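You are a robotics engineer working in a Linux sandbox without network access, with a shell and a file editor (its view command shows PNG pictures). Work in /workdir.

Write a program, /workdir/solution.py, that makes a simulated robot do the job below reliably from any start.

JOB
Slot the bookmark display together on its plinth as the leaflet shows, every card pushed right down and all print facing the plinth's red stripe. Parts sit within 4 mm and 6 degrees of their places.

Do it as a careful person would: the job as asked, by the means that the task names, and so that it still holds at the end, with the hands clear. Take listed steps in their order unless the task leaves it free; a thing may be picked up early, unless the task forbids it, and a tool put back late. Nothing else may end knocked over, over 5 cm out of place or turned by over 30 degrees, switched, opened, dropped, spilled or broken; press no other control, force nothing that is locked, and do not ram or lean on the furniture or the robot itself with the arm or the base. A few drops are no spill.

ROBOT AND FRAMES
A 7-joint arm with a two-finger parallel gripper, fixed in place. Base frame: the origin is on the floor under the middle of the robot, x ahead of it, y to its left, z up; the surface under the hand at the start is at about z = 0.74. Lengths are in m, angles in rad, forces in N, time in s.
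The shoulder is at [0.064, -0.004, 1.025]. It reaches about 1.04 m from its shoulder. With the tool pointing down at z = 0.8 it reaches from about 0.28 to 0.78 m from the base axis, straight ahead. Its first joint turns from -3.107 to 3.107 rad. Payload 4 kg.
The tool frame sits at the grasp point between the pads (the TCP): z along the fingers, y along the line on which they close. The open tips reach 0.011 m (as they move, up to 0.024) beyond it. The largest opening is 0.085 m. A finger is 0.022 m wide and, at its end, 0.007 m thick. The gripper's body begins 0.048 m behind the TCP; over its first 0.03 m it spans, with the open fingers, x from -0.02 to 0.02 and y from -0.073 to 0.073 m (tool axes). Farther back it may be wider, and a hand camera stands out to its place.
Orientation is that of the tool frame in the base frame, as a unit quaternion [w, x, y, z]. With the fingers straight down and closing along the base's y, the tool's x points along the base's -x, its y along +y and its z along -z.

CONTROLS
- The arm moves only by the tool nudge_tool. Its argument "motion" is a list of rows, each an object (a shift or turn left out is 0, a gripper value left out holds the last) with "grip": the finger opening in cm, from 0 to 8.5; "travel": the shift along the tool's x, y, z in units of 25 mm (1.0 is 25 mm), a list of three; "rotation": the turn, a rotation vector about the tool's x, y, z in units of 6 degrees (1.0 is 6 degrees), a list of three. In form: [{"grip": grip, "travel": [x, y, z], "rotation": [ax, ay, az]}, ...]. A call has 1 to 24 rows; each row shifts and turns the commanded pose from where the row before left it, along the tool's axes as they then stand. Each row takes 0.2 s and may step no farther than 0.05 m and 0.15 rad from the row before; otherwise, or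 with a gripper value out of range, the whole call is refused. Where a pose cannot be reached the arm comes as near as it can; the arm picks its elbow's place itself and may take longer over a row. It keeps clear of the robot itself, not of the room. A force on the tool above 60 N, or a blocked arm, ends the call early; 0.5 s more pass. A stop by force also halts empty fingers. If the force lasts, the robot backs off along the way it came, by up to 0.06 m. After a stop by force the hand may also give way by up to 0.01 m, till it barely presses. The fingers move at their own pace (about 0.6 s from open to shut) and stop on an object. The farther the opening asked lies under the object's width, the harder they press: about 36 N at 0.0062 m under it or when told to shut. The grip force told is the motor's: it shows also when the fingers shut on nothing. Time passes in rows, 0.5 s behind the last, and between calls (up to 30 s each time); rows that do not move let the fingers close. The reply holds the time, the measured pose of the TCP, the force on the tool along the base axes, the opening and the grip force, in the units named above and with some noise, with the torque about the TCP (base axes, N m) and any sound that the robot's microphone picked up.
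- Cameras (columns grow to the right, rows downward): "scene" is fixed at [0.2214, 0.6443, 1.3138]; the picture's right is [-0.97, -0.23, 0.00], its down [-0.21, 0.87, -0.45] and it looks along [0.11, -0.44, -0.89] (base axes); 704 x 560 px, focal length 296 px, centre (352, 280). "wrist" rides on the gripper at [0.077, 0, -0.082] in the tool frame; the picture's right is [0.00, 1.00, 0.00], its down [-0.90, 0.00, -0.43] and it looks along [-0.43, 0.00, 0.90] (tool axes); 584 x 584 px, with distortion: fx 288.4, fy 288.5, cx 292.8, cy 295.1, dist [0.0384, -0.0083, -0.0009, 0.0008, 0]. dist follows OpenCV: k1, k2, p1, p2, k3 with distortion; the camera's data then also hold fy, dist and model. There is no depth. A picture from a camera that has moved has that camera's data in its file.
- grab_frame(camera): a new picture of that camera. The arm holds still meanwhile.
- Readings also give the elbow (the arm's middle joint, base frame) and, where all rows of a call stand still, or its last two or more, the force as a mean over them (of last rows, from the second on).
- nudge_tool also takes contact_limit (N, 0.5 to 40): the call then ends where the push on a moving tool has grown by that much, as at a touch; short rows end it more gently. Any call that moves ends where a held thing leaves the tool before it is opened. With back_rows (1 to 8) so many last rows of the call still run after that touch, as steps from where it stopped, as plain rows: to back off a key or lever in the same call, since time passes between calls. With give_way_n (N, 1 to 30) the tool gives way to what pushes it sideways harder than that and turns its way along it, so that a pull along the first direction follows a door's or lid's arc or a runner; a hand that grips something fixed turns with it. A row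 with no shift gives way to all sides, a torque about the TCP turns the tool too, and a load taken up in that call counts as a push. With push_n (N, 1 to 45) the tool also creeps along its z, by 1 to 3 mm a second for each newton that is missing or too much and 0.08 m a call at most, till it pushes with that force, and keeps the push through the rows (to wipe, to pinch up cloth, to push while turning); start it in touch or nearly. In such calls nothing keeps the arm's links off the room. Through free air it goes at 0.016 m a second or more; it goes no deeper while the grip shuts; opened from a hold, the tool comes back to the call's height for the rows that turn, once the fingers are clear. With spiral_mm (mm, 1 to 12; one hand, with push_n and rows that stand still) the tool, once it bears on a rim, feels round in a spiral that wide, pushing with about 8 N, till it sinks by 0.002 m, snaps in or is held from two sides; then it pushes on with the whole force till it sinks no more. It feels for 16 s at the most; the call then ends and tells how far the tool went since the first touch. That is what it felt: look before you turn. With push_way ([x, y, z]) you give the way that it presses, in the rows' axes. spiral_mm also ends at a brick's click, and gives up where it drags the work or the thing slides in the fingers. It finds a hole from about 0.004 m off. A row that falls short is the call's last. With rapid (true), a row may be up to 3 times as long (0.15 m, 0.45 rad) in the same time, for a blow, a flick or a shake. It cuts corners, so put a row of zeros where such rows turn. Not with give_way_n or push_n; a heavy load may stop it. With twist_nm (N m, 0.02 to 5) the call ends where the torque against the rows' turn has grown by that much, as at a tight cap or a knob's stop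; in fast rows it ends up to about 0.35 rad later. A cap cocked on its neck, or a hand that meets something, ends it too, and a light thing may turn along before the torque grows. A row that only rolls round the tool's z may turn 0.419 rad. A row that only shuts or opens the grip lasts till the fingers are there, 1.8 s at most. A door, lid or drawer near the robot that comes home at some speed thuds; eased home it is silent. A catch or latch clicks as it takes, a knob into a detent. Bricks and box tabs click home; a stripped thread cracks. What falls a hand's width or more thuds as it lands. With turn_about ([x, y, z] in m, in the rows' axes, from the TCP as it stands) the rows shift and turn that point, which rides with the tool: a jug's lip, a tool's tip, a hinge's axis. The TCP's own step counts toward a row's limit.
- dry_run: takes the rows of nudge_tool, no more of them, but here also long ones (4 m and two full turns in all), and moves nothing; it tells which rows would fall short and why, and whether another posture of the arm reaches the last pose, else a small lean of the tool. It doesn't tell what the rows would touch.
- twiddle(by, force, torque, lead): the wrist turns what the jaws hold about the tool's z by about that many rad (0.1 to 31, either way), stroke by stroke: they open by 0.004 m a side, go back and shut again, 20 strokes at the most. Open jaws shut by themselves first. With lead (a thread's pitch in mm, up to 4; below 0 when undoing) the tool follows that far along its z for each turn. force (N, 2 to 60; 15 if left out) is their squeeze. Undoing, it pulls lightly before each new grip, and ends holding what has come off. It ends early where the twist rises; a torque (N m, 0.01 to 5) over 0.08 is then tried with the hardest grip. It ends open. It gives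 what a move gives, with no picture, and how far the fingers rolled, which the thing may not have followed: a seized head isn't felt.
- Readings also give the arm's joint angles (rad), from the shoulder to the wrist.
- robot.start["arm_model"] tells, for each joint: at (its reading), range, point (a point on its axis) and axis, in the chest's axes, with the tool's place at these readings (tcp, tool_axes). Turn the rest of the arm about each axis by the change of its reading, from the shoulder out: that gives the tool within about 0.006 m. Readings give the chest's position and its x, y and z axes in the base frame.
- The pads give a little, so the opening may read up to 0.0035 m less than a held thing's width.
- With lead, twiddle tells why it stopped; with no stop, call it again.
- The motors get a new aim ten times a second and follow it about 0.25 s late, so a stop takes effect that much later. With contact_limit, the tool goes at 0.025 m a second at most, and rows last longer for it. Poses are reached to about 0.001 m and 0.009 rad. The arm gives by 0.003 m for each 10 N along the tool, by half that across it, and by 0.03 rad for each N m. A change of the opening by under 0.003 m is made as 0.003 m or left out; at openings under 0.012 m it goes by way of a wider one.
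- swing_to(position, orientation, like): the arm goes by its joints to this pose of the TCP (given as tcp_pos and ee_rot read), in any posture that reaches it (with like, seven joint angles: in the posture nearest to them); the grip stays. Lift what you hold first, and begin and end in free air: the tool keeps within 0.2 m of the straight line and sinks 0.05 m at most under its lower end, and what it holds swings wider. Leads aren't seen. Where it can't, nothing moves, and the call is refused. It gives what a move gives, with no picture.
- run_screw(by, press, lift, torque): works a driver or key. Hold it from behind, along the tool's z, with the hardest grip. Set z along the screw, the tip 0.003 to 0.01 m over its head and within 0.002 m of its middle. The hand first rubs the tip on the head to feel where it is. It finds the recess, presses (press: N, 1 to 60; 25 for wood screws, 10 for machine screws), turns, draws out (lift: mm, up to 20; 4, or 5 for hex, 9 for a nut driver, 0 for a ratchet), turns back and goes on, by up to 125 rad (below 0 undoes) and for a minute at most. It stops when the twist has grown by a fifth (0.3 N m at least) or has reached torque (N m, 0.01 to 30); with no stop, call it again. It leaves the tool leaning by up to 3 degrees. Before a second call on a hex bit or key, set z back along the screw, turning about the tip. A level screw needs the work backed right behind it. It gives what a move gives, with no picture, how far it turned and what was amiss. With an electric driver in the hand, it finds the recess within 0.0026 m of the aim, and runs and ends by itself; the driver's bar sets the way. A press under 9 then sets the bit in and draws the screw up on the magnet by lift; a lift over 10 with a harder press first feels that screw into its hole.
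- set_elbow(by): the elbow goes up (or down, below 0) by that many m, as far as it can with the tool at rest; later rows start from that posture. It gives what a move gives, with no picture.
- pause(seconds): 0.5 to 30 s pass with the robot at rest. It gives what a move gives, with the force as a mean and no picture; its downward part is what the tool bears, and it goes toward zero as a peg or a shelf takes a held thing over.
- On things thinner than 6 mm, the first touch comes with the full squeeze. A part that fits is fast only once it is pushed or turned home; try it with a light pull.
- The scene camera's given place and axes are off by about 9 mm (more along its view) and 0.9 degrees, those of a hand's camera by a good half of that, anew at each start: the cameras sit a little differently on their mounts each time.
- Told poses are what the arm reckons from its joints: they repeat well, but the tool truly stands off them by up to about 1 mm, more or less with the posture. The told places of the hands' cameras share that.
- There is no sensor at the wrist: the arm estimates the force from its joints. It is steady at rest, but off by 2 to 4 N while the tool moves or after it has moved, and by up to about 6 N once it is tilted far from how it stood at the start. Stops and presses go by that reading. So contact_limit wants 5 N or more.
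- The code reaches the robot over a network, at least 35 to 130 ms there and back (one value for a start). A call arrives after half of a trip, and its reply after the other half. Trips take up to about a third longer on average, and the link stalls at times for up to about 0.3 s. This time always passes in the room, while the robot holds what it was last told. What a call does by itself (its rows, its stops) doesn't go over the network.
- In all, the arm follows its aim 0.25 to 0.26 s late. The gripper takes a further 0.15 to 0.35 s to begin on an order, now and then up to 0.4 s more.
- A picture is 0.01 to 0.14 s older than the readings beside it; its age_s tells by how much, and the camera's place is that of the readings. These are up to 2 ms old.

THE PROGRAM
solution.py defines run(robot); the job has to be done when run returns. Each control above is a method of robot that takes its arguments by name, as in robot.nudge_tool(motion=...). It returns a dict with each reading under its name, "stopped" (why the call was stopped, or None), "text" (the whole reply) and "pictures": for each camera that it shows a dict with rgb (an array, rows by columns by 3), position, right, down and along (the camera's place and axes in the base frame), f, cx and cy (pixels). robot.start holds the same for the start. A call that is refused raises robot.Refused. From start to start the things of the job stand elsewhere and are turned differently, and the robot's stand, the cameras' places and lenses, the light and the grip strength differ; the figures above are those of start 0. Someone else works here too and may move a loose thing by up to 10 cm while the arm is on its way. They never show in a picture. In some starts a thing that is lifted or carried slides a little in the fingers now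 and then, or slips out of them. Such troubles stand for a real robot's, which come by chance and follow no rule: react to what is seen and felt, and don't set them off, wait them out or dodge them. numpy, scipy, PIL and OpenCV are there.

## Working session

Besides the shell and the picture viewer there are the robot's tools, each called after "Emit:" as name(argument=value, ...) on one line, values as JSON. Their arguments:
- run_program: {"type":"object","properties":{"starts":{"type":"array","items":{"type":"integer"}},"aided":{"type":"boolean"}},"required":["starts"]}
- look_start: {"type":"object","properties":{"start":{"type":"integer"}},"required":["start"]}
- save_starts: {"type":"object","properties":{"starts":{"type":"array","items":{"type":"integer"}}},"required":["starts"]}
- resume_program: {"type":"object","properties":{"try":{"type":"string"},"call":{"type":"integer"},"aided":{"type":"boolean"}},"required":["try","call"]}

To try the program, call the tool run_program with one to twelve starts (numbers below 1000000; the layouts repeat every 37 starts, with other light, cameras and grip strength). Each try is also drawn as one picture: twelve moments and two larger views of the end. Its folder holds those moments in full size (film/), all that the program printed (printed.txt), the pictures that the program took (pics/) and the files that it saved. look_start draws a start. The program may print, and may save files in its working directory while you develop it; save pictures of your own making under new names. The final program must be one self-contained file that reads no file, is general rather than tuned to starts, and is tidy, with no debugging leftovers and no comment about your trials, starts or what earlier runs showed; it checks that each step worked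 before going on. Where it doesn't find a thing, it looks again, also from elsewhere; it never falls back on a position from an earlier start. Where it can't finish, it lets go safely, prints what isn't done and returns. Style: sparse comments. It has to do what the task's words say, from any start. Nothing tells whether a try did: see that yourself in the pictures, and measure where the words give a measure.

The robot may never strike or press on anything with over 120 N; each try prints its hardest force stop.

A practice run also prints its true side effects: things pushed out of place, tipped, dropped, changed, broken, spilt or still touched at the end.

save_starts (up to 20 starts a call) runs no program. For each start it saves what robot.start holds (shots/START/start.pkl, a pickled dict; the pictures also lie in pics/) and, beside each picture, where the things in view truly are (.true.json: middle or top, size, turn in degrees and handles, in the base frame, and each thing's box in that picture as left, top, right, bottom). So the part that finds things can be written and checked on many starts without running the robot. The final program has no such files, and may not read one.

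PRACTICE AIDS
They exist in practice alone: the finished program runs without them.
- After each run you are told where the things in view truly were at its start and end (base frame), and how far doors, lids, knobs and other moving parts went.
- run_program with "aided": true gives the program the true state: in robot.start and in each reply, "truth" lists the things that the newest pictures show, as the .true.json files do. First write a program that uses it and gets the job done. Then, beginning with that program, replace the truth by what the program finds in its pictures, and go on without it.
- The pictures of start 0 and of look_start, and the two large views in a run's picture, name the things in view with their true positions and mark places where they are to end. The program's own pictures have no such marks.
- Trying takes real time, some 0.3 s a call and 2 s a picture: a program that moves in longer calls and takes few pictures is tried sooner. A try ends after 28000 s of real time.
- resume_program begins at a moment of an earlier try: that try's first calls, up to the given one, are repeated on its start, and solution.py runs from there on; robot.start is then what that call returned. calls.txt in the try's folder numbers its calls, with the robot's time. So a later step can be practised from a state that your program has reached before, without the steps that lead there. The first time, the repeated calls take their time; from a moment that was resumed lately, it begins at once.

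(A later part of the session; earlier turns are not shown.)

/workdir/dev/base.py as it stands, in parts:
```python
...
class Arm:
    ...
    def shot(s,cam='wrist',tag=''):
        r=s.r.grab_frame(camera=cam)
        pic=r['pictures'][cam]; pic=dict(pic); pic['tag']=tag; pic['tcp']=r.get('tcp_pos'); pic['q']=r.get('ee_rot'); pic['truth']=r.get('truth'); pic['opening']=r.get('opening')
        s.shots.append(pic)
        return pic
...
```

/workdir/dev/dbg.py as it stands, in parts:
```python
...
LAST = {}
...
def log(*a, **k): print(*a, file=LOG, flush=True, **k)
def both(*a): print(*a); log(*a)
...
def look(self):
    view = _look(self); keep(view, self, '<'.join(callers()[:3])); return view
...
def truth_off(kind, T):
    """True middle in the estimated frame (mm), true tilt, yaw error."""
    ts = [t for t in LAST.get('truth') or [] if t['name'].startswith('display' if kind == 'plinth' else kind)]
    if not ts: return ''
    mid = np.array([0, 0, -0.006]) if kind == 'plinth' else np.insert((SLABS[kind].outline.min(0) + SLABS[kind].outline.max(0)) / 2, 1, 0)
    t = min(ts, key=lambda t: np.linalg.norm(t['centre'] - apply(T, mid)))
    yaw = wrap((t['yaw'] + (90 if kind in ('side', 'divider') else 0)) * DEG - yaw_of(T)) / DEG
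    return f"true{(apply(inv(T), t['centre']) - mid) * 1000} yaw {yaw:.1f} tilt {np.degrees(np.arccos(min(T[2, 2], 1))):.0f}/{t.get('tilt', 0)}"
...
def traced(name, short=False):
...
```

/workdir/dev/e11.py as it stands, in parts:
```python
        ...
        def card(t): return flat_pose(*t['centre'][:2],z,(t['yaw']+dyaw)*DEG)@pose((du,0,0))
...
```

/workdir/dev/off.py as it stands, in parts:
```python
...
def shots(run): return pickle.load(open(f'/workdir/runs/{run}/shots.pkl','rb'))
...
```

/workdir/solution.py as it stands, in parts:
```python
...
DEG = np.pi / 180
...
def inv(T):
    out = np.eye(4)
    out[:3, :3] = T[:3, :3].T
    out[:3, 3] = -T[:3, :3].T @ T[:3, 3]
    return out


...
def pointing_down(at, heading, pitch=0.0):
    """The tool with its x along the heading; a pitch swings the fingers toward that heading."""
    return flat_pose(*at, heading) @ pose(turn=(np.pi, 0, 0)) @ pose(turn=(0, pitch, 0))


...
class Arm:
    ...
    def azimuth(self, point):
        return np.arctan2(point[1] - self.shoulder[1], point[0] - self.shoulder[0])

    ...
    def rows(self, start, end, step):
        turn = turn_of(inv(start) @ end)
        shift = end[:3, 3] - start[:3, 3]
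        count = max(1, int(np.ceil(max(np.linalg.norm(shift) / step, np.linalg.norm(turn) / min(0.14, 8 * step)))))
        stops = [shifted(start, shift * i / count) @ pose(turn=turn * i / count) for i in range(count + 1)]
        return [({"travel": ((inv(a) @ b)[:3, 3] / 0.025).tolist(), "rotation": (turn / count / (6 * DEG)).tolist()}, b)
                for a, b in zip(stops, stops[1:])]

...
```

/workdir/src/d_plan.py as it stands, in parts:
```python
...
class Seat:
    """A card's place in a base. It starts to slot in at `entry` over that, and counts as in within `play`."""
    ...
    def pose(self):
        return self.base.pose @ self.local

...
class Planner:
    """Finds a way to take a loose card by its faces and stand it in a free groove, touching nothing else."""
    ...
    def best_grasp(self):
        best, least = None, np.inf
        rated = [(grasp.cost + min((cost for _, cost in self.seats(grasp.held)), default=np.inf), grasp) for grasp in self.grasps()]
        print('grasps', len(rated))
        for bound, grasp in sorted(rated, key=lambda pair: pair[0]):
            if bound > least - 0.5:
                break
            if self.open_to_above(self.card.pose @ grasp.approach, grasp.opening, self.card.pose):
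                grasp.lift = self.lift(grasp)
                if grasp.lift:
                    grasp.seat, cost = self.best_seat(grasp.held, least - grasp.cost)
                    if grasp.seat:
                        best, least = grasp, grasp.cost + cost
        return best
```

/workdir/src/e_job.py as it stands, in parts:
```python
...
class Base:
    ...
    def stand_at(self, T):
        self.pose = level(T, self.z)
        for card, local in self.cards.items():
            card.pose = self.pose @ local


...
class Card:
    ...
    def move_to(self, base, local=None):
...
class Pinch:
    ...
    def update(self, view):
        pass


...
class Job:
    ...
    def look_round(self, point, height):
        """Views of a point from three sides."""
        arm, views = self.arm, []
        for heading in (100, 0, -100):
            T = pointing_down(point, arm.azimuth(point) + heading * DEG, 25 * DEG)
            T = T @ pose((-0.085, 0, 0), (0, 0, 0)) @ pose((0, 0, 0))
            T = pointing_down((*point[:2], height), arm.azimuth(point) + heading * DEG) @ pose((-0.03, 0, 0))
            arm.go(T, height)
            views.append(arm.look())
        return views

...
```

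```bash
cd /workdir && cat dev/dbg.py; echo ------; cat dev/xlib.py; echo ------; cat dev/inject.py; echo ------; cat dev/t31.py; echo -----; cat dev/off.py; echo -----; cat dev/t30.py; echo ----; cat dev/sh2.py
```

```text
import pickle, sys
np.set_printoptions(precision=1, suppress=True, linewidth=200)
SHOTS = []
LAST = {}
LOG = open('log.txt', 'w')
def log(*a, **k): print(*a, file=LOG, flush=True, **k)
def both(*a): print(*a); log(*a)
def p6(T): return np.r_[T[:3, 3] * 1000, turn_of(T) / DEG]
_feel = Arm.feel_down
def feel(self, *a): print('  feel', LAST['card']); return _feel(self, *a)
Arm.feel_down = feel
def callers():
    f, out = sys._getframe(2), []
    while f:
        if isinstance(f.f_locals.get('self'), Job) and not f.f_code.co_name.startswith('<') and f.f_code.co_name != 'g': out.append(f.f_code.co_name)
        f = f.f_back
    return out
def keep(view, arm, tag):
    job = LAST['job']
    SHOTS.append(dict(rgb=cv2.imencode('.png', view.rgb.astype(np.uint8))[1], told=view.told, tool=view.tool, opening=view.opening, mount=view.mount, tag=tag,
        focal=view.focal, centre=view.centre, dist=view.dist, time=arm.reading['time'], aim=arm.aim, truth=LAST.get('truth'), card=LAST.get('card'),
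        plinth=job.plinth, cards=[(c.kind, c.pose, c.placed) for c in job.cards], holders=[h.pose for h in job.holders]))
    log(f'[{len(SHOTS) - 1}] {tag} t={arm.reading["time"]} call={LAST["calls"]}')
_look = Arm.look
def look(self):
    view = _look(self); keep(view, self, '<'.join(callers()[:3])); return view
Arm.look = look
_scene = Job.scene
def scene(self):
    view = _scene(self); keep(view, self.arm, 'scene'); return view
Job.scene = scene
def truth_off(kind, T):
    """True middle in the estimated frame (mm), true tilt, yaw error."""
    ts = [t for t in LAST.get('truth') or [] if t['name'].startswith('display' if kind == 'plinth' else kind)]
    if not ts: return ''
    mid = np.array([0, 0, -0.006]) if kind == 'plinth' else np.insert((SLABS[kind].outline.min(0) + SLABS[kind].outline.max(0)) / 2, 1, 0)
    t = min(ts, key=lambda t: np.linalg.norm(t['centre'] - apply(T, mid)))
    yaw = wrap((t['yaw'] + (90 if kind in ('side', 'divider') else 0)) * DEG - yaw_of(T)) / DEG
    return f"true{(apply(inv(T), t['centre']) - mid) * 1000} yaw {yaw:.1f} tilt {np.degrees(np.arccos(min(T[2, 2], 1))):.0f}/{t.get('tilt', 0)}"
_fit = Fit.__init__
def fit(self, views, parts, guess, *a, **k):
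    _fit(self, views, parts, guess, *a, **k)
    log('    fit', parts[0][0], len(parts), f'{self.share:.2f} {self.count}', p6(inv(guess) @ self.pose), truth_off(parts[0][0], self.pose @ parts[0][1]))
Fit.__init__ = fit
_upd = Hold.update
def upd(self, view):
    _upd(self, view)
    log(f'    hold {self.match:.2f} ', self.slide / (MM, MM, MM, DEG), truth_off(LAST['card'].split()[0], view.tool @ self.card))
Hold.update = upd
_cal = calibrate
def calibrate(*a):
    r = _cal(*a); log('    cal', p6(r[0]), f'{r[2]:.2f}', truth_off('plinth', r[1])); return r
def traced(name, short=False):
    f = getattr(Job, name)
    def g(self, *a, **k):
        if name == 'place': LAST['card'] = a[0].name; log('=====', a[0].name)
        try: r = f(self, *a, **k)
        except Dropped:
            log(f'  {name} DROPPED')
            if name == 'still_held': LAST['drop'] = self.arm.tool; both('DROP', LAST['card'], callers()[:3], 't', self.arm.reading['time'], self.arm.reading['tcp_pos'], 'call', LAST['calls'])
            raise
        if name == 'gap': log(f'    gap {r * 1000:.1f} F', self.arm.force)
        elif name != 'still_held':
            log(f'  {name} ->', r if isinstance(r, (bool, np.bool_, type(None))) else 'ok')
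            if short and (r is None or (isinstance(r, (bool, np.bool_)) and not r)): print('  no', name, LAST['card'], 'call', LAST['calls'])
        return r
    setattr(Job, name, g)
for n in ('place', 'gap', 'still_held', 'carry', 'locate'): traced(n)
for n in ('grab', 'lift', 'press', 'sight', 'seated'): traced(n, True)
_fh = Job.find_holders
def fh(self, holders, views=()):
    if not views:
        LAST['fh'] = LAST.get('fh', 0) + 1
        if LAST['fh'] > 1 or 'drop' in LAST:
            _fh(self, [], views)
            raise Unfinished('lost ' + LAST['card'])
    return _fh(self, holders, views)
Job.find_holders = fh
_job = Job.__init__
def job_init(self, robot):
    LAST['job'] = self; LAST['calls'] = 0
    for name in ('nudge_tool', 'swing_to', 'pause', 'set_elbow', 'grab_frame', 'dry_run'):
        def wrapper(_f=getattr(robot, name), _n=name, **kw):
            LAST['calls'] += 1
            try: r = _f(**kw)
            except robot.Refused as e:
                both('  refused', _n, callers()[:3], str(e)[:200], kw if _n == 'swing_to' else ''); LAST['calls'] -= 1; raise
            if _n == 'swing_to': log('    swing like', np.round(kw['like'], 2).tolist(), 'got', np.round(r['joint angles'], 2).tolist())
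            if _n == 'grab_frame': LAST['truth'] = r.get('truth')
            elif _n != 'dry_run' and (r['stopped'] or 'out of reach' in r['text']):
                log('   ', _n, len(kw.get('motion', [])), kw.get('contact_limit'), 'tcp', r['tcp_pos'], 'F', r['wrist_force'], 'o', r['opening'], 'STOP', str(r['stopped'])[:90], [l for l in r['text'].split('\n') if 'reach' in l or 'joint angles' in l] if 'out of reach' in r['text'] else '')
                if 'out of reach' in r['text'] or (r['stopped'] and not kw.get('contact_limit') and 'left the tool' not in r['stopped'] and not kw.get('push_n')): print('  stop', callers()[:3], str(r['stopped'])[:60], 'call', LAST['calls'])
            return r
        setattr(robot, name, wrapper)
    _job(self, robot)
Job.__init__ = job_init
_run = run
def run(robot):
    try:
        _run(robot)
        job = LAST['job']
        if not all(c.placed for c in job.cards) and job.plinth is not None and job.arm.reading['opening'] > 0.008:
            if 'drop' in LAST:
                at = LAST['drop'][:3, 3]
                for h in (100, 0, -100):
                    job.arm.go(pointing_down((*at[:2], 1.0), job.arm.azimuth(at) + h * DEG) @ pose((-0.05, 0, 0)), 1.0); job.arm.look()
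            job.scene()
    finally:
        pickle.dump(SHOTS, open('shots.pkl', 'wb'))
        print('t', LAST['job'].arm.reading['time'], 'calls', LAST['calls'])
------

import pickle
def boot(robot, run, start, shot=-1):
    """A Job in the state of a stored shot."""
    first = pickle.load(open(f'/workdir/shots/{start % 37}/start.pkl', 'rb'))
    for key in ('arm_model', 'chest position'): robot.start.setdefault(key, first[key])
    if 'tcp_pos' not in robot.start: robot.start.update(robot.pause(seconds=0.5))
    job = Job(robot)
    s = pickle.load(open(f'/workdir/runs/{run}/shots.pkl', 'rb'))
    s = [x for x in s[:shot + 1 if shot >= 0 else None] if x['tool'] is not None][-1]
    job.arm.mount, job.plinth = s['mount'], s['plinth']
    for h, T in zip(job.holders, s['holders']): h.stand_at(T)
    for c, (k, T, placed) in zip(job.cards, s['cards']):
        c.pose, c.placed = T, placed
        if placed:
            for h in job.holders: h.cards.pop(c, None)
    LAST['card'] = s['card']
    return job
def truth(job, kind):
    job.arm.look()
    ts = [t for t in LAST['truth'] if t['name'].startswith(kind)]
    print('   ', kind, [(t['centre'], t['yaw'], t.get('tilt')) for t in ts], 'tcp', job.arm.reading['tcp_pos'], 'F', job.arm.reading['wrist_force'])
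    return ts[0] if ts else None
------

# practice only: opens the fingers once, at a random point of one carry
_init0 = Job.__init__
def init_inject(self, robot):
    _init0(self, robot)
    rng = np.random.default_rng(int(np.asarray(robot.start['pictures']['scene']['rgb'], np.int64).sum()) + SALT)
    state = dict(card=self.cards[rng.choice(CHOICE)].name, rows=int(rng.integers(0, 3) if rng.random() < 0.45 else rng.integers(3, 24)))
    nudge = robot.nudge_tool
    def wrapped(**kw):
        names = []
        f = sys._getframe(1)
        while f: names.append(f.f_code.co_name); f = f.f_back
        if state['card'] == LAST.get('card') and state['rows'] is not None and 'travel' in names and 'carry' in names:
            rows = kw['motion']
            if len(rows) < 24: state['rows'] = min(state['rows'], len(rows) - 1)
            if state['rows'] < len(rows):
                i, state['rows'] = state['rows'], None
                nudge(motion=rows[:i] + [dict(rows[i], grip=1.2)] + rows[i + 1:i + 4] + [{}] * 2)
                r = dict(nudge(motion=[{'grip': 0}]))
                r['stopped'] = 'the held thing left the tool'
                return r
            state['rows'] -= len(rows)
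        return nudge(**kw)
    robot.nudge_tool = wrapped
Job.__init__ = init_inject
------
exec(open('/workdir/dev/off.py').read())
TRUE=pickle.load(open('/workdir/dev/true30.pkl','rb'))
class R: pass
def rebuild(r):
    S=shots(r); S=[x for x in S if x['tool'] is not None]; s=S[-1]
    robot=R(); robot.start=pickle.load(open(f"/workdir/shots/{int(r.split('start')[1])%37}/start.pkl",'rb'))
    job=Job(robot); job.plinth.stand_at(s['plinth'])
    for h,T in zip(job.holders,s['holders']): h.stand_at(T)
    for c,(k,T,placed) in zip(job.cards,s['cards']):
        if placed: c.move_to(job.plinth,c.seat.local)
    card=[c for c in job.cards if c.name==s['card']][0]; card.move_to(None)
    vs=[view(x) for x in [x for x in S if 'find_holders' in x['tag']][-4:]+[x for x in S if x['tag']=='']]
    job.take_stock(vs)
    return job,card,vs
if __name__=='__main__':
  ims=[]
  for r in sys.argv[1:] or sorted(TRUE):
    job,card,vs=rebuild(r); card.pose=TRUE[r]
    t0=time.time(); g=job.planner(card).best_grasp()
    v=vs[-2] if len(vs)>4 else vs[1]; im=bgr(v)
    if g is None: print(r,'none',time.time()-t0)
    else:
        T=card.pose@g.approach; P=g.seat.pose@inv(g.held)
        print(r,f'cost {g.cost:.1f} open {g.opening} pitch {np.degrees(np.arcsin(g.approach[1,2])):.0f} at',g.approach[:3,3]*1000,f'askew {np.degrees(np.arccos(g.seat.local[2,2])):.0f} lean {np.degrees(np.arccos(-P[2,2])):.0f}','q',job.arm.posture(T),job.arm.posture(P),round(time.time()-t0,1))
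        dots(im,v.project(apply(T,hand_spheres(g.opening)[0])),(255,0,255),r=2); dots(im,v.project(apply(P,hand_spheres(OPEN)[0])),(255,255,0),r=2)
        dots(im,v.project(apply(g.seat.pose,SLABS[card.kind].rim(0.004)[0])),(255,255,0))
    ims.append(label(im,r))
  show(ims,5,0.66)
-----
import sys,glob,pickle,time,cv2,numpy as np
sys.path.insert(0,'/workdir')
from mont import mont
for f in sorted(glob.glob('/workdir/src/*.py')): exec(compile(open(f).read(),f,'exec'))
np.set_printoptions(precision=2, suppress=True, linewidth=200)
def p6(T): return np.r_[T[:3, 3] * 1000, turn_of(T) / DEG]
def shots(run): return pickle.load(open(f'/workdir/runs/{run}/shots.pkl','rb'))
def view(s,mount=None):
    rgb=s['rgb'] if s['rgb'].ndim==3 else cv2.imdecode(s['rgb'],1)
    T=s['told']
    v=View(dict(rgb=rgb,f=s['focal'][0],fy=s['focal'][1],cx=s['centre'][0],cy=s['centre'][1],dist=s['dist'],position=T[:3,3],right=T[:3,0],down=T[:3,1],along=T[:3,2]),None if s['tool'] is None else inv(T)@s['tool'],s['opening'])
    v.mount=s['mount'] if mount is None else mount
    return v
def things(s):
    T={}
    for t in s['truth'] or []: T.setdefault(t['name'].split()[0],[]).append(t)
    return T
def tagged(S,tag): return [s for s in S if s['tag'].startswith(tag)]
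def bgr(v): return np.ascontiguousarray(v.rgb[:,:,::-1].astype(np.uint8))
def label(im,t): cv2.putText(im,str(t),(5,20),0,0.6,(0,255,255),2); return im
def dots(im,uv,col=(255,0,255),sc=1,r=1):
    for p in uv: cv2.circle(im,(int(((p[0]+.5)*sc-.5)*16),int(((p[1]+.5)*sc-.5)*16)),r*12,col,-1,cv2.LINE_AA,4)
    return im
def show(ims,cols,sc=1,name='m'):
    o=mont(ims,cols); cv2.imwrite(f'/workdir/v/{name}.png',cv2.resize(o,None,fx=sc,fy=sc,interpolation=cv2.INTER_AREA) if sc!=1 else o)
RUNS=[r.split('/')[-1] for r in sorted(glob.glob('/workdir/runs/018_*'),key=lambda r:int(r.split('start')[1]))]
def true_card(t):
    k=t['name'].split()[0]
    o=SLABS[k].outline; mid=(o.min(0)+o.max(0))/2
    yaw=t['yaw']*DEG
    return k,flat_pose(*t['centre'],yaw)
def start_cards(S):
    T={}
    for s in tagged(S,'overview'):
        for k,v in things(s).items():
            if len(v)>=len(T.get(k,[])): T[k]=v
    out=[]
    for k in OUTLINES:
        for t in T.get(k,[]):
            o=SLABS[k].outline; mid=(o.min(0)+o.max(0))/2
            out.append((k,flat_pose(*t['centre'][:2],0.746-o[:,1].min(),(t['yaw']+(90 if k in('side','divider') else 0))*DEG)@pose((-mid[0],0,0))))
    return out,T
TIER_RACK=[(k,flat_pose(0,n*MM,0,0)) for k,n in (('yellow',-72),('orange',-24),('red',24),('header',72))]
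SIDE_RACK=[('side',flat_pose(0,-55*MM,11*MM,0)),('side',flat_pose(0,55*MM,11*MM,0)),('divider',flat_pose(0,0,0,0))]
def rails(parts): return [('rails',pose((0,T[1,3],0))) for k,T in parts]
-----
exec(open('/workdir/dev/off.py').read())
LEAFLET=[("leaflet", pose((0,0,0.003),(-28*DEG,0,0)))]
CASES=['023_start0','024_start4','024_start6','024_start8','026_start25']+['031_start%d'%i for i in (1,3,7,9,12,15,16,18,20)]
SEATS={'side card 1':(62,0,0,90),'side card 2':(-62,0,0,90)}
def case(r):
    S=shots(r); S=[x for x in S if x['tool'] is not None]; s=S[-1]
    last=[x for x in S if 'find_holders' in x['tag']][-4:]+[x for x in S if x['tag']=='']
    vs=[view(x) for x in last]
    names=["side card 1","side card 2","yellow tier","orange tier","red tier","divider","header"]
    k=names.index(s['card']); kind=s['card'].split()[0]
    solids=put(s['plinth'],PLINTH)+[(c[0],c[1]) for i,c in enumerate(s['cards']) if i!=k]
    for h in (0,1): solids+=put(s['holders'][h],[("groove", flat_pose(0, a * MM, 0, np.pi / 2)) for a in ((-72,-24,24,72) if h else (-55,0,55))])
    f=best_of(fit_standing(vs[:4],LEAFLET,g,0.015,solids) for g in search(vs[:4],LEAFLET,TABLE_Z,s['plinth'][:3,3],0.4,2))
    solids+=put(f.pose,LEAFLET)
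    drop=[x for x in S if x['card']==s['card'] and ('watch' in x['tag'] or 'grab' in x['tag'])][-1]['tool'][:3,3]
    centre=(drop+s['plinth'][:3,3])/2
    ts=[t for x in last for t in things(x).get(kind,[])]
    return vs,kind,solids,centre,ts
def middle(kind,T): return apply(T,np.insert((SLABS[kind].outline.min(0)+SLABS[kind].outline.max(0))/2,1,0))
import os
TRUE=pickle.load(open('/workdir/dev/true30.pkl','rb')) if os.path.exists('/workdir/dev/true30.pkl') else {}
def DBG(tag,poses,merits):
    if r in TRUE:
        c=SLABS[kind].corners; d=np.linalg.norm(apply(poses,c)-apply(TRUE[r],c),axis=2).max(1)
        print(f'    {tag} n={len(poses)} near {d.min()*1000:.0f}mm rank {np.flatnonzero(d<0.015)[:1]}', f'true merit {merits(TRUE[r][None],4)[0]:.2f} {merits(TRUE[r][None],1)[0]:.2f}' if tag=='end' else '', end='')
if __name__=='__main__':
  ims=[]
  for r in sys.argv[1:] or CASES:
    vs,kind,solids,centre,ts=case(r)
    t0=time.time()
    res=hunt(vs,kind,solids,centre)
    out=[]
    for m,T in res[:4]:
        f=Fit(vs,[(kind,np.eye(4))],T,(0.003,)*3+(0.03,)*3,(0.01,)*3+(0.1,)*3,solids)
        out.append(f'{m:.2f} {f.share:.2f}/{f.count} d{min(np.linalg.norm(middle(kind,f.pose)-t["centre"]) for t in ts)*1000:.1f}')
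        if len(out)==1: best=f.pose
        if f.share>0.7 and min(np.linalg.norm(middle(kind,f.pose)-t['centre']) for t in ts)<0.003 and r not in TRUE: TRUE[r]=f.pose
    print('\n'+r,kind,len(vs),out,round(time.time()-t0,1),flush=True)
    v=vs[-2]; im=bgr(v); dots(im,v.project(apply(best,SLABS[kind].rim(0.003)[0])),(255,0,255)); ims.append(label(im,r))
  show(ims,5,0.66)
  pickle.dump(TRUE,open('/workdir/dev/true30.pkl','wb'))
----
exec(open('/workdir/dev/off.py').read())
ims=[]
for a in sys.argv[3:]:
    run,idx=a.split(':'); S=shots(run)
    for i in map(int,idx.split(',')):
        s=S[i]; im=bgr(view(s)); ims.append(label(cv2.resize(im,(584,584)) if im.shape[0]!=584 else im,f"{run[9:]}:{i} {s['tag']}"))
show(ims,int(sys.argv[1]),float(sys.argv[2]))
```

```bash
cd /workdir && cat dev/src_v1/e_job.py; ls runs | tail -40; ls runs/031_start1 | head; cat dev/log.py
```

```text
PLINTH = [("plinth", np.eye(4))]
LOOSE_CAMERA = (0.05, 0.05, 0.01, 0.02, 0.02, 0.5)
IN_GROOVE = (0.05, 0.05, 0.5 * MM, 0.005, 1e-4, 0.5)
OPEN = 0.014


class Unfinished(Exception):
    pass


class Dropped(Exception):
    pass


class Card:
    """`seat` is its place on the plinth, `entry` how far over that it starts to slot in, `grip` where it is held."""

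    def __init__(self, name, x, y, z, yaw, entry, grip):
        self.name, self.kind = name, name.split()[0]
        self.seat = flat_pose(x * MM, y * MM, z * MM, yaw * DEG)
        self.entry, self.grip = entry * MM, np.insert(grip, 1, 0) * MM
        self.corners = SLABS[self.kind].corners
        self.parts = [(self.kind, np.eye(4))]
        self.printed = self.kind not in ("side", "divider")
        self.pose = None
        self.placed = False


class Holder:
    """A grooved holder and the cards that still stand in it, each with its pose in the holder's frame."""

    def __init__(self, *cards):
        self.cards = {card: pose((0, across * MM, -card.corners[:, 2].min())) for card, across in cards}
        self.rails = [("rails", pose((0, across * MM, 0))) for _, across in cards]
        self.pose = None

    @property
    def parts(self):
        return [(card.kind, local) for card, local in self.cards.items()] + self.rails

    def stand_at(self, T):
        self.pose = T
        for card, local in self.cards.items():
            card.pose = T @ local


def level(T, z):
    return flat_pose(T[0, 3], T[1, 3], z, yaw_of(T))


def top_of(solids):
    return max(apply(T, SLABS[kind].corners)[:, 2].max() for kind, T in solids if kind in SLABS)


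def best_of(fits):
    return max(fits, key=lambda fit: fit.share * min(fit.count / 100, 1))


class Job:
    def __init__(self, robot):
        self.robot, self.arm = robot, Arm(robot)
        self.plinth = None
        self.cards = first, second, yellow, orange, red, divider, header = (
            Card("side card 1", SIDE_X, 0, 0, 90, 11, (8, 71)),
            Card("side card 2", -SIDE_X, 0, 0, 90, 11, (8, 71)),
            Card("yellow tier", 0, ROW_Y[0], 0, 0, 60, (0, 56)),
            Card("orange tier", 0, ROW_Y[1], 0, 0, 80, (0, 78)),
            Card("red tier", 0, ROW_Y[2], 0, 0, 101, (0, 108)),
            Card("divider", 0, 0, 0, 90, 116, (9, 114)),
            Card("header", 0, ROW_Y[3], 56, 0, 56, (0, 115)))
        self.holders = (Holder((first, -55), (second, 55), (divider, 0)),
                        Holder((yellow, -72), (orange, -24), (red, 24), (header, 72)))

    @property
    def display(self):
        return PLINTH + [(card.kind, card.seat) for card in self.cards if card.placed]

    def around(self, card=None):
        """Everything that may hide the card."""
        solids = put(self.plinth, self.display)
        solids += [part for holder in self.holders if holder.pose is not None for part in put(holder.pose, holder.rails)]
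        return solids + [(other.kind, other.pose) for other in self.cards
                         if other is not card and not other.placed and other.pose is not None]

    def overview(self, azimuth):
        self.arm.go(self.arm.from_polar(min(azimuth, 100 * DEG), 0.28, 1.05, 0, 0, 35 * DEG, 0), 1.04)
        return self.arm.look()

    def crossview(self, side):
        """A view from over the plinth, to its left or right."""
        azimuth, radius = self.arm.polar(self.plinth)[:2]
        self.arm.go(self.arm.from_polar(azimuth, radius - 0.05, 1.05, side * 85 * DEG, 0, 30 * DEG, 0), 1.04)
        return self.arm.look()

    def spot_plinth(self, view):
        eye, along = view.camera[:3, 3], view.camera[:3, 2]
        centre = eye + along * (TABLE_Z - eye[2]) / along[2]
        fit = best_of(Fit([view], self.display, guess, (0.012, 0.012, 0, 0, 0, 0.08), LOOSE_CAMERA)
                      for guess in search([view], self.display, PLINTH_TOP, centre, 0.5))
        return fit.pose if fit.good(0.8) else None

    def scene(self):
        return View(self.robot.grab_frame(camera="scene")["pictures"]["scene"])

    def survey(self):
        """Finds the plinth, sets the hand camera right by it, and finds the holders."""
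        arm = self.arm
        for turn in np.array([0, 0, -35, 35, -70, 70]) * DEG:
            seen = self.spot_plinth(self.scene())
            azimuth = arm.azimuth(seen[:3, 3]) if seen is not None else arm.azimuth(self.robot.start["tcp_pos"]) + turn
            views = [self.overview(azimuth)]
            seen = self.spot_plinth(views[0])
            if seen is None:
                continue
            azimuth = arm.azimuth(seen[:3, 3])
            for heading, back, height in ((100, 0.04, 0.18), (0, 0.03, 0.2), (-100, 0.04, 0.18)):
                over = pointing_down((*seen[:2, 3], PLINTH_TOP + height), azimuth + heading * DEG)
                arm.go(over @ pose((-back, 0, 0)), 0.97)
                views.append(arm.look())
            for span in (0.02, 0.006):
                fits = [Fit([view], PLINTH, seen, (span, span, span, 0, 0, 0), LOOSE_CAMERA) for view in views]
                mount, seen, misfit = calibrate(views, [fit.pose for fit in fits])
                for view in views:
                    view.mount = mount
            if misfit < 0.8 and all(fit.good() for fit in fits):
                arm.mount, self.plinth = mount, seen
                return self.find_holders(self.holders, views[:1])
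        raise Unfinished("the plinth was not found")

    def find_holders(self, holders, views=()):
        azimuth = self.arm.azimuth(self.plinth[:3, 3])
        views = [*views, self.crossview(-1), self.overview(azimuth - 25 * DEG),
                 self.overview(azimuth + 25 * DEG), self.crossview(1)]
        for holder in holders:
            fit = best_of(fit_standing(views, holder.parts, guess, 0.012, put(self.plinth, self.display))
                          for guess in search(views, holder.parts, GROOVE_FLOOR, self.plinth[:3, 3], 0.45))
            if fit.good(0.55):
                holder.stand_at(level(fit.pose, GROOVE_FLOOR))

    def grasp_for(self, card):
        """The tool's pose on the card: the camera over its tall end, or else the way round that rolls the wrist less."""
        return min((pointing_down(card.grip, heading) for heading in ((0, np.pi) if card.printed else (0,))),
                   key=lambda G: max(abs(self.arm.polar(T @ G)[3]) for T in (card.pose, self.plinth @ card.seat)))

    def close_look(self, card):
        """A view of the card's face, from its printed or its more open side."""
        G = self.grasp_for(card)
        middle = card.corners.mean(0)
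        top = apply(card.pose, card.corners)[:, 2].max()
        points, solids = apply(card.pose, EDGES[card.kind].points[::4]), self.around(card)

        def stand(side):
            T = card.pose @ pointing_down((middle[0], side * 0.09, 0), yaw_of(G)) @ pose((-0.025, 0, 0))
            return pointing_down((*T[:2, 3], max(top + 0.06, 0.94)), yaw_of(T))

        def hidden(T):
            eye = apply(T, (0.077, 0, -0.082))
            return np.any([SLABS[kind].blocks(apply(inv(S), points), apply(inv(S), eye))
                           for kind, S in solids if kind in SLABS], 0).mean() - 0.3 * self.arm.slack(T)

        self.arm.go(min(map(stand, (-1,) if card.printed else (-1, 1)), key=hidden), max(top_of(solids), top) + 0.085)
        return self.arm.look()

    def locate(self, card):
        for _ in range(3):
            if card.pose is not None:
                view = self.close_look(card)
                fit = Fit([view], card.parts, card.pose, (0.012, 0.012, 0, 0.03, 0, 0.1), IN_GROOVE, self.around(card))
                if fit.good(0.5):
                    card.pose = level(fit.pose, card.pose[2, 3])
                    return
            self.find_holders([holder for holder in self.holders if card in holder.cards])
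        raise Unfinished(f"the {card.name} was not found")

    def grab(self, card):
        """Shuts the fingers on the card where it stands."""
        arm = self.arm
        leans = sorted(np.ndindex(17, 31), key=lambda lean: np.hypot(4 * (lean[0] - 8), lean[1] - 15))
        for across, along in leans:
            grasp = card.pose @ self.grasp_for(card) @ pose(turn=((across - 8) * DEG, (along - 15) * DEG, 0))
            if arm.slack(shifted(grasp, (0, 0, 0.03))) > 5 * MM:
                break
        above = arm.within_reach(shifted(grasp, 0.065 * card.pose[:3, 2]))
        arm.move(arm.raised(above, 0.94), above)
        if not fit_standing([arm.look()], card.parts, card.pose, 0, self.around(card)).good(0.25):
            return None
        if arm.move(grasp, contact_limit=8):
            arm.grip(0)
            if 0.002 < arm.reading["opening"] < 0.007:
                return Hold(arm.look(), card.kind, inv(arm.tool) @ card.pose)
            arm.grip(OPEN)
        arm.move(above)
        return None

    def still_held(self):
        if self.arm.reading["opening"] < 0.002:
            raise Dropped

    def watch(self, hold):
        self.still_held()
        view = self.arm.look()
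        hold.update(view)
        if hold.match < 0.8:
            self.arm.grip(0)
            self.still_held()
        return view

    def release(self):
        self.arm.grip(OPEN)
        self.arm.move(self.arm.tool @ pose((0, 0, -0.06)))

    def lift(self, hold):
        """Lifts the card from its groove. If it has slid far, sets it back for a new grip."""
        start = self.arm.aim
        self.arm.move(shifted(start, (0, 0, 0.03)), step=0.015)
        self.watch(hold)
        if hold.slide[2] < 0.014:
            return True
        self.arm.move(start, contact_limit=6)
        self.release()
        return False

    def over_seat(self, card, hold, height, aside=0.0):
        """The tool's pose that has the card upright at that height over its seat."""
        T = self.plinth @ card.seat @ pose((0, aside, height)) @ inv(hold.card)
        return self.arm.within_reach(T, hold.card[:3, 3])

    def sight(self, card, hold):
        """Measures the card in the hand and the display under it. False if the display is not there."""
        view = self.watch(hold)
        return self.follow_display(view, [(card.kind, view.tool @ hold.card)])

    def follow_display(self, view, in_front):
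        fit = fit_standing([view], self.display, self.plinth, 0.008, in_front)
        if fit.good(0.5):
            self.plinth = level(fit.pose, PLINTH_TOP)
        return fit.good(0.5)

    def carry(self, card, hold):
        clear = top_of(self.around(card)) + 0.025 - card.corners[:, 2].min()
        for _ in range(4):
            high = self.over_seat(card, hold, max(clear - (self.plinth @ card.seat)[2, 3], card.entry + 0.03), 0.02)
            if not self.arm.travel(high, high[2, 3]):
                self.still_held()
                self.arm.swing(self.arm.raised(self.arm.aim, high[2, 3]))
                continue
            if self.sight(card, hold):
                return
            seen = self.spot_plinth(self.scene())
            if seen is not None:
                self.plinth = level(seen, PLINTH_TOP)
        raise Unfinished("the plinth was lost from view")

    def gap(self, card, T):
        """How high the card's higher end is over its seat."""
        ends = [(x, 0, 0) for x in (-SIDE_X * MM, SIDE_X * MM)]
        return apply(inv(self.plinth @ card.seat) @ T, ends)[:, 2].max()

    def press(self, card, hold, aside=0.0):
        """Pushes the card down; where it catches, feels round for the slots."""
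        for feel in (False, True, False):
            if feel:
                self.arm.feel_down(15, 2.5)
            else:
                self.arm.move(self.over_seat(card, hold, -0.009, aside), contact_limit=15, step=0.006)
            self.watch(hold)
            if self.gap(card, self.arm.tool @ hold.card) < 3.5 * MM:
                return True
        return False

    def insert(self, card, hold):
        for aside in np.array([0, 0, 0.8, -0.8, 1.6, -1.6]) * MM:
            self.arm.move(self.over_seat(card, hold, card.entry + 0.01), contact_limit=12)
            if not self.sight(card, hold):
                self.carry(card, hold)
                continue
            self.arm.move(self.over_seat(card, hold, card.entry + 0.005, aside))
            if self.press(card, hold, aside):
                return True
        return False

    def seated(self, card):
        card.pose = self.plinth @ card.seat
        view = self.close_look(card)
        self.follow_display(view, [(card.kind, card.pose)])
        fit = Fit([view], card.parts, self.plinth @ card.seat, (0, 0, 0.012, 0, 0.06, 0),
                  (1 * MM, 0.5 * MM, 0.02, 0.01, 0.1, 0.01), self.around(card))
        card.pose = fit.pose
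        return fit.good(0.5) and self.gap(card, card.pose) < 2.5 * MM

    def place(self, card):
        for _ in range(6):
            try:
                self.locate(card)
                hold = self.grab(card)
                if hold is None or not self.lift(hold):
                    continue
                self.carry(card, hold)
                if not self.insert(card, hold):
                    raise Unfinished(f"the {card.name} does not go in")
                self.release()
            except Dropped:
                self.arm.grip(OPEN)
                continue
            if not self.seated(card):
                raise Unfinished(f"the {card.name} is not right down")
            card.placed = True
            for holder in self.holders:
                holder.cards.pop(card, None)
            return
        raise Unfinished(f"the {card.name} could not be taken")


def run(robot):
    job = Job(robot)
    try:
        job.arm.grip(OPEN)
        job.survey()
        for card in job.cards:
            job.place(card)
    except Unfinished as why:
        print("Not done:", why)
025_start12
025_start13
025_start14
025_start15
025_start16
025_start17
025_start18
025_start20
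025_start21
025_start22
025_start23
026_start19
026_start24
026_start25
026_start26
026_start28
026_start29
026_start30
026_start31
026_start32
026_start33
026_start35
026_start36
027_start0
028_start0
029_start0
030_start25
031_start1
031_start10
031_start12
031_start14
031_start15
031_start16
031_start18
031_start20
031_start3
031_start5
031_start7
031_start9
032_start16
calls.txt
film
film.png
log.txt
pics
printed.txt
shots.pkl
solution.py


def logged(robot, level=1):
    for name in ('nudge_tool', 'swing_to', 'pause', 'set_elbow'):
        def wrapper(_f=getattr(robot, name), _n=name, **kw):
            r = _f(**kw)
            n = len(kw.get('motion', []))
            if level or r['stopped'] or 'out of reach' in r['text']:
                print('   ', _n, n, {k: v for k, v in kw.items() if k not in ('motion', 'position', 'orientation', 'like')}, 't', r['time'], 'tcp', r['tcp_pos'], 'F', r['wrist_force'], 'o', r['opening'], r['grasp_force'], 'q', np.array(r['joint angles']), 'STOP ' + str(r['stopped']) if r['stopped'] else '')
                extra = [l for l in r['text'].split('\n') if not l.startswith(('time', 'tcp_pos', 'ee_rot', 'wrist_force', 'ft_torque', 'opening', 'grasp_force', 'joint angles', 'elbow', 'chest'))]
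                if extra and (level > 1 or 'out of reach' in r['text']): print('       ', extra)
            return r
        setattr(robot, name, wrapper)
```

```bash
cd /workdir && cp dev/dbg.py dev/dbg_v1.py && python - <<'E'
import re
s=open('dev/dbg.py').read()
s=s.replace("""        plinth=job.plinth, cards=[(c.kind, c.pose, c.placed) for c in job.cards], holders=[h.pose for h in job.holders]))""",
"""        plinth=job.plinth.pose, cards=[(c.kind, c.pose, c.base is job.plinth) for c in job.cards], holders=[h.pose for h in job.holders],
        leaflet=job.leaflet.pose, bases=[(None, None) if c.base is None else ((job.plinth, *job.holders).index(c.base), c.base.cards[c]) for c in job.cards]))""")
s=s.replace("""        if name == 'gap': log(f'    gap {r * 1000:.1f} F', self.arm.force)
        elif name != 'still_held':""","""        if name != 'still_held':""")
s=s.replace("""for n in ('place', 'gap', 'still_held', 'carry', 'locate'): traced(n)
for n in ('grab', 'lift', 'press', 'sight', 'seated'): traced(n, True)
""","""for n in ('place', 'still_held', 'take_stock', 'fetch'): traced(n)
for n in ('grab', 'lift', 'press', 'sight', 'seated', 'carry', 'locate', 'insert'): traced(n, True)
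_gap = Seat.gap
def gap(self, T):
    r = _gap(self, T); log(f'    gap {r * 1000:.1f} F', LAST['job'].arm.force); return r
Seat.gap = gap
import time as _time
def announced(name):
    f = getattr(Job, name)
    def g(self, card, *a):
        t0, c0 = self.arm.reading['time'], LAST['calls']
        log('--', name)
        try: return f(self, card, *a)
        finally: print(f'  {name} {card.name} calls {c0}-{LAST["calls"]} {self.arm.reading["time"] - t0:.0f}s', 'base', None if card.base is None else (self.plinth, *self.holders).index(card.base), truth_off(card.kind, card.pose) if name == 'seek' else '')
    setattr(Job, name, g)
for n in ('seek', 'rescue', 'stand', 'shove'):
    if hasattr(Job, n): announced(n)
_bg = Planner.best_grasp
def bg(self, *a):
    t0 = _time.time(); g = _bg(self, *a)
    if g is None: both(f'  plan none {_time.time() - t0:.0f}s')
    else: both(f'  plan cost {g.cost:.1f} open {g.opening} pitch {np.degrees(np.arcsin(g.approach[1,2])):.0f} at', g.approach[:3,3]*1000, f'askew {np.degrees(np.arccos(g.seat.local[2,2])):.0f} lean {np.degrees(np.arccos(-(g.seat.pose @ inv(g.held))[2,2])):.0f} {_time.time() - t0:.0f}s')
    return g
Planner.best_grasp = bg
""")
a=s.index("_fh = Job.find_holders"); b=s.index("_job = Job.__init__")
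s=s[:a]+s[b:]
a=s.index("        job = LAST['job']\n        if not all"); b=s.index("    finally:\n        pickle.dump")
s=s[:a]+s[b:]
s=s.replace("""    ts = [t for t in LAST.get('truth') or [] if t['name'].startswith('display' if kind == 'plinth' else kind)]
    if not ts: return ''""","""    ts = [t for t in LAST.get('truth') or [] if t['name'].startswith('display' if kind == 'plinth' else kind)]
    if not ts or kind == 'groove' or T is None: return ''""")
open('dev/dbg.py','w').write(s)

open('dev/xlib.py','w').write('''

import pickle
def boot(robot, run, start, call=10 ** 9):
    """A Job in the state of a stored shot."""
    first = pickle.load(open(f'/workdir/shots/{start % 37}/start.pkl', 'rb'))
    for key in ('arm_model', 'chest position'): robot.start.setdefault(key, first[key])
    if 'tcp_pos' not in robot.start: robot.start.update(robot.pause(seconds=0.5))
    job = Job(robot)
    s = pickle.load(open(f'/workdir/runs/{run}/shots.pkl', 'rb'))
    s = [x for x in s if x['tool'] is not None and x['time'] <= robot.start['time'] + 0.5][-1]
    job.arm.mount = s['mount']
    job.plinth.stand_at(s['plinth'])
    for h, T in zip(job.holders, s['holders']): h.stand_at(T)
    if s.get('leaflet') is not None: job.leaflet.stand_at(s['leaflet'])
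    for i, (c, (k, T, placed)) in enumerate(zip(job.cards, s['cards'])):
        if 'bases' in s:
            b, local = s['bases'][i]
            c.move_to(None if b is None else (job.plinth, *job.holders)[b], local)
        elif placed: c.move_to(job.plinth, c.seat.local)
        c.pose = T
    LAST['card'] = s['card']
    return job
def truth(job, kind):
    job.arm.look()
    ts = [t for t in LAST['truth'] if t['name'].startswith(kind)]
    print('   ', kind, [(t['centre'], t['yaw'], t.get('tilt')) for t in ts], 'tcp', job.arm.reading['tcp_pos'], 'F', job.arm.reading['wrist_force'])
    return ts[0] if ts else None
''')
s=open('dev/inject.py').read()
s=s.replace("nudge(motion=rows[:i] + [dict(rows[i], grip=1.2)] + rows[i + 1:i + 4] + [{}] * 2)","i = min(i, 18)\n                nudge(motion=rows[:i] + [dict(rows[i], grip=1.2)] + rows[i + 1:i + 4] + [{}] * 2)")
open('dev/inject.py','w').write(s)
s=open('src/d_plan.py').read()
s=s.replace("        print('grasps', len(rated))\n","")
open('src/d_plan.py','w').write(s)
s=open('src/e_job.py').read()
s=s.replace("""            T = pointing_down(point, arm.azimuth(point) + heading * DEG, 25 * DEG)
            T = T @ pose((-0.085, 0, 0), (0, 0, 0)) @ pose((0, 0, 0))
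""","")
open('src/e_job.py','w').write(s)
E
cat src/*.py > solution.py; python -c "import solution" && echo ok; ./mk; python -c "import solution"; rm -f log.txt
```

```text
ok
```

Emit:
run_program(starts=[2,11,13,17], aided=true)

```text
start 2: the program ran to its end; ended at 366 s after 199 calls; force stops 0; side effects: none; picture: runs/033_start2/film.png
truly, at the start (base frame, m): display plinth middle [0.381, 0.47, 0.746], turned 102.0 degrees; yellow tier card middle [0.461, 0.172, 0.781], turned -47.0 degrees; orange tier card middle [0.496, 0.205, 0.793], turned -47.0 degrees; red tier card middle [0.531, 0.238, 0.804], turned -47.0 degrees; header card middle [0.566, 0.27, 0.818], turned -47.0 degrees; side card middle [0.222, 0.537, 0.809], turned -35.0 degrees; side card middle [0.133, 0.6, 0.809], turned -35.0 degrees; divider card middle [0.172, 0.56, 0.813], turned -35.0 degrees; grooved card holder middle [0.178, 0.568, 0.753], turned 55.0 degrees
truly, at the end (base frame, m): display plinth middle [0.381, 0.47, 0.746], turned 102.0 degrees; yellow tier card middle [0.429, 0.48, 0.787], turned 102.0 degrees; orange tier card middle [0.391, 0.472, 0.799], turned 102.0 degrees; red tier card middle [0.353, 0.464, 0.81], turned 102.0 degrees; header card middle [0.333, 0.461, 0.88], turned 102.0 degrees; side card middle [0.369, 0.531, 0.804], turned 102.0 degrees; side card middle [0.394, 0.41, 0.804], turned 102.0 degrees; divider card middle [0.392, 0.473, 0.819], turned 102.0 degrees; bookmark display leaflet middle [0.661, 0.555, 0.873], turned -39.0 degrees; grooved card holder middle [0.514, 0.222, 0.753], turned -47.0 degrees; grooved card holder middle [0.178, 0.568, 0.753], turned 55.0 degrees
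t 365.9 calls 199

start 11: the program ran to its end; ended at 371 s after 211 calls; force stops 0; side effects: none; picture: runs/033_start11/film.png
truly, at the start (base frame, m): display plinth middle [0.44, 0.423, 0.746], turned 63.0 degrees; yellow tier card middle [0.501, 0.203, 0.781], turned -53.0 degrees; orange tier card middle [0.539, 0.231, 0.793], turned -53.0 degrees; red tier card middle [0.578, 0.26, 0.804], turned -53.0 degrees; header card middle [0.616, 0.289, 0.818], turned -53.0 degrees; side card middle [0.29, 0.564, 0.809], turned -77.0 degrees; side card middle [0.265, 0.672, 0.809], turned -77.0 degrees; divider card middle [0.268, 0.616, 0.813], turned -77.0 degrees; grooved card holder middle [0.278, 0.618, 0.753], turned 13.0 degrees
truly, at the end (base frame, m): display plinth middle [0.44, 0.424, 0.746], turned 64.0 degrees; yellow tier card middle [0.483, 0.403, 0.787], turned 64.0 degrees; orange tier card middle [0.447, 0.42, 0.799], turned 64.0 degrees; red tier card middle [0.413, 0.437, 0.81], turned 64.0 degrees; header card middle [0.396, 0.446, 0.88], turned 65.0 degrees; side card middle [0.467, 0.48, 0.804], turned 64.0 degrees; side card middle [0.413, 0.368, 0.804], turned 64.0 degrees; divider card middle [0.448, 0.42, 0.819], turned 64.0 degrees; grooved card holder middle [0.56, 0.246, 0.753], turned -53.0 degrees; bookmark display leaflet middle [0.615, 0.651, 0.873], turned -46.0 degrees; grooved card holder middle [0.278, 0.618, 0.753], turned 14.0 degrees
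  no lift side card 1 call 39
t 370.5 calls 211

start 13: the program ran to its end; ended at 349 s after 192 calls; force stops 0; side effects: none; picture: runs/033_start13/film.png
truly, at the start (base frame, m): display plinth middle [0.373, 0.494, 0.746], turned -47.0 degrees; yellow tier card middle [0.548, 0.326, 0.781], turned -24.0 degrees; orange tier card middle [0.568, 0.37, 0.793], turned -24.0 degrees; red tier card middle [0.588, 0.414, 0.804], turned -24.0 degrees; header card middle [0.607, 0.458, 0.818], turned -24.0 degrees; side card middle [0.225, 0.564, 0.809], turned -69.0 degrees; side card middle [0.185, 0.667, 0.809], turned -69.0 degrees; divider card middle [0.196, 0.612, 0.813], turned -69.0 degrees; grooved card holder middle [0.578, 0.392, 0.753], turned -24.0 degrees; bookmark display leaflet middle [0.663, 0.644, 0.873], turned -48.0 degrees
truly, at the end (base frame, m): display plinth middle [0.373, 0.493, 0.746], turned -47.0 degrees; yellow tier card middle [0.338, 0.461, 0.787], turned -48.0 degrees; orange tier card middle [0.366, 0.488, 0.799], turned -47.0 degrees; red tier card middle [0.394, 0.513, 0.81], turned -48.0 degrees; header card middle [0.409, 0.527, 0.88], turned -47.0 degrees; side card middle [0.415, 0.448, 0.804], turned -47.0 degrees; side card middle [0.331, 0.539, 0.804], turned -47.0 degrees; divider card middle [0.365, 0.487, 0.819], turned -47.0 degrees; grooved card holder middle [0.578, 0.392, 0.753], turned -24.0 degrees; grooved card holder middle [0.205, 0.615, 0.753], turned 21.0 degrees; bookmark display leaflet middle [0.663, 0.644, 0.873], turned -48.0 degrees
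t 348.6 calls 192

start 17: the program ran to its end; ended at 337 s after 192 calls; force stops 0; side effects: none; picture: runs/033_start17/film.png
truly, at the start (base frame, m): display plinth middle [0.429, 0.392, 0.746], turned -137.0 degrees; yellow tier card middle [0.514, 0.226, 0.781], turned -56.0 degrees; orange tier card middle [0.554, 0.253, 0.793], turned -56.0 degrees; red tier card middle [0.594, 0.279, 0.804], turned -56.0 degrees; header card middle [0.633, 0.306, 0.818], turned -56.0 degrees; side card middle [0.299, 0.549, 0.809], turned -39.0 degrees; side card middle [0.213, 0.618, 0.809], turned -39.0 degrees; divider card middle [0.249, 0.576, 0.813], turned -39.0 degrees; grooved card holder middle [0.574, 0.266, 0.753], turned -56.0 degrees; bookmark display leaflet middle [0.587, 0.603, 0.873], turned -53.0 degrees
truly, at the end (base frame, m): display plinth middle [0.43, 0.393, 0.746], turned -137.0 degrees; yellow tier card middle [0.397, 0.429, 0.787], turned -138.0 degrees; orange tier card middle [0.423, 0.4, 0.799], turned -138.0 degrees; red tier card middle [0.449, 0.372, 0.81], turned -138.0 degrees; header card middle [0.463, 0.358, 0.88], turned -138.0 degrees; side card middle [0.384, 0.352, 0.804], turned -137.0 degrees; side card middle [0.475, 0.436, 0.804], turned -137.0 degrees; divider card middle [0.422, 0.402, 0.819], turned -138.0 degrees; bookmark display leaflet middle [0.587, 0.603, 0.873], turned -53.0 degrees; grooved card holder middle [0.257, 0.583, 0.753], turned 50.0 degrees; grooved card holder middle [0.574, 0.267, 0.753], turned -57.0 degrees
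t 336.9 calls 192
```

```bash
cd /workdir && cat src/*.py > solution.py; grep -n "leaflet" runs/033_start2/log.txt | head; grep -n "leaflet" runs/033_start1?/log.txt | head -20
```

```text
45:    fit leaflet 1 0.91 1032 [ 7.8  9.1 -0.6 -0.  -0.   0.2] 
46:    fit leaflet 1 0.91 1032 [-7.7 -3.5 -0.6 -0.  -0.   0.2] 
47:    fit leaflet 1 0.58 1036 [-9.6 16.9 -0.8 -0.  -0.  -1.3] 
48:    fit leaflet 1 0.39 1042 [ 1.3 23.6 -0.6  0.  -0.   6. ] 
runs/033_start11/log.txt:45:    fit leaflet 1 0.81 865 [-7.7 10.4 -0.8 -0.  -0.  -0.8] 
runs/033_start11/log.txt:46:    fit leaflet 1 0.42 869 [ 4.3 18.1 -1.2 -0.  -0.   6.1] 
runs/033_start11/log.txt:47:    fit leaflet 1 0.81 865 [ 6.5 -3.7 -0.8 -0.  -0.  -0.8] 
runs/033_start11/log.txt:48:    fit leaflet 1 0.28 865 [-9.  18.3  0.4 -0.  -0.  -7.3] 
runs/033_start13/log.txt:45:    fit leaflet 1 0.66 596 [-2.3 12.7  0.1 -0.   0.   1.5] 
runs/033_start13/log.txt:46:    fit leaflet 1 0.93 592 [ 7.2 -4.8  0.5 -0.   0.  -0.2] 
runs/033_start13/log.txt:47:    fit leaflet 1 0.32 622 [-14.9  12.5   0.2   0.    0.   -6.7] 
runs/033_start13/log.txt:48:    fit leaflet 1 0.42 498 [ 1.4 -5.6  0.  -0.  -0.  -6.4] 
runs/033_start17/log.txt:45:    fit leaflet 1 0.78 906 [ 6.2  6.8 -1.8 -0.  -0.   0.5] 
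runs/033_start17/log.txt:46:    fit leaflet 1 0.79 906 [-15.3  11.2  -1.8  -0.   -0.   -2.5] 
runs/033_start17/log.txt:47:    fit leaflet 1 0.79 906 [-6.1 -9.1 -1.9 -0.  -0.  -2.5] 
runs/033_start17/log.txt:48:    fit leaflet 1 0.30 912 [17.2 15.3 -0.1 -0.  -0.   7.4] 
```

Emit:
run_program(starts=[40,41])

```text
start 40: the program ran to its end; ended at 464 s after 248 calls; force stops 0; side effects: none; picture: runs/034_start40/film.png
truly, at the start (base frame, m): display plinth middle [0.35, 0.445, 0.746], turned 50.0 degrees; yellow tier card middle [0.442, 0.215, 0.781], turned -53.0 degrees; orange tier card middle [0.481, 0.244, 0.793], turned -53.0 degrees; red tier card middle [0.519, 0.273, 0.804], turned -53.0 degrees; header card middle [0.557, 0.302, 0.818], turned -53.0 degrees; side card middle [0.234, 0.575, 0.809], turned -31.0 degrees; side card middle [0.139, 0.631, 0.809], turned -31.0 degrees; divider card middle [0.181, 0.594, 0.813], turned -31.0 degrees; grooved card holder middle [0.5, 0.258, 0.753], turned -53.0 degrees; bookmark display leaflet middle [0.605, 0.617, 0.873], turned -37.0 degrees
truly, at the end (base frame, m): display plinth middle [0.348, 0.446, 0.746], turned 50.0 degrees; yellow tier card middle [0.384, 0.415, 0.787], turned 50.0 degrees; orange tier card middle [0.354, 0.44, 0.799], turned 50.0 degrees; red tier card middle [0.325, 0.465, 0.81], turned 50.0 degrees; header card middle [0.31, 0.477, 0.88], turned 50.0 degrees; side card middle [0.387, 0.494, 0.804], turned 50.0 degrees; side card middle [0.308, 0.398, 0.804], turned 50.0 degrees; divider card middle [0.355, 0.44, 0.819], turned 50.0 degrees; grooved card holder middle [0.499, 0.258, 0.753], turned -53.0 degrees; bookmark display leaflet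 middle [0.605, 0.617, 0.873], turned -37.0 degrees; grooved card holder middle [0.19, 0.603, 0.753], turned 60.0 degrees

start 41: the program ran to its end; ended at 353 s after 198 calls; force stops 0; side effects: none; picture: runs/034_start41/film.png
truly, at the start (base frame, m): display plinth middle [0.405, 0.48, 0.746], turned -149.0 degrees; yellow tier card middle [0.524, 0.257, 0.781], turned -20.0 degrees; orange tier card middle [0.54, 0.302, 0.793], turned -20.0 degrees; red tier card middle [0.557, 0.347, 0.804], turned -20.0 degrees; header card middle [0.574, 0.392, 0.818], turned -20.0 degrees; side card middle [0.231, 0.559, 0.809], turned -57.0 degrees; side card middle [0.171, 0.651, 0.809], turned -57.0 degrees; divider card middle [0.193, 0.6, 0.813], turned -57.0 degrees; grooved card holder middle [0.549, 0.325, 0.753], turned -20.0 degrees; grooved card holder middle [0.201, 0.605, 0.753], turned 33.0 degrees
truly, at the end (base frame, m): display plinth middle [0.406, 0.48, 0.746], turned -148.0 degrees; yellow tier card middle [0.381, 0.521, 0.787], turned -148.0 degrees; orange tier card middle [0.402, 0.487, 0.799], turned -148.0 degrees; red tier card middle [0.422, 0.455, 0.81], turned -148.0 degrees; header card middle [0.433, 0.438, 0.88], turned -148.0 degrees; side card middle [0.354, 0.447, 0.804], turned -148.0 degrees; side card middle [0.459, 0.513, 0.804], turned -148.0 degrees; divider card middle [0.401, 0.489, 0.819], turned -148.0 degrees; grooved card holder middle [0.202, 0.604, 0.753], turned 33.0 degrees; bookmark display leaflet middle [0.634, 0.659, 0.873], turned -58.0 degrees; grooved card holder middle [0.549, 0.324, 0.753], turned -20.0 degrees
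```

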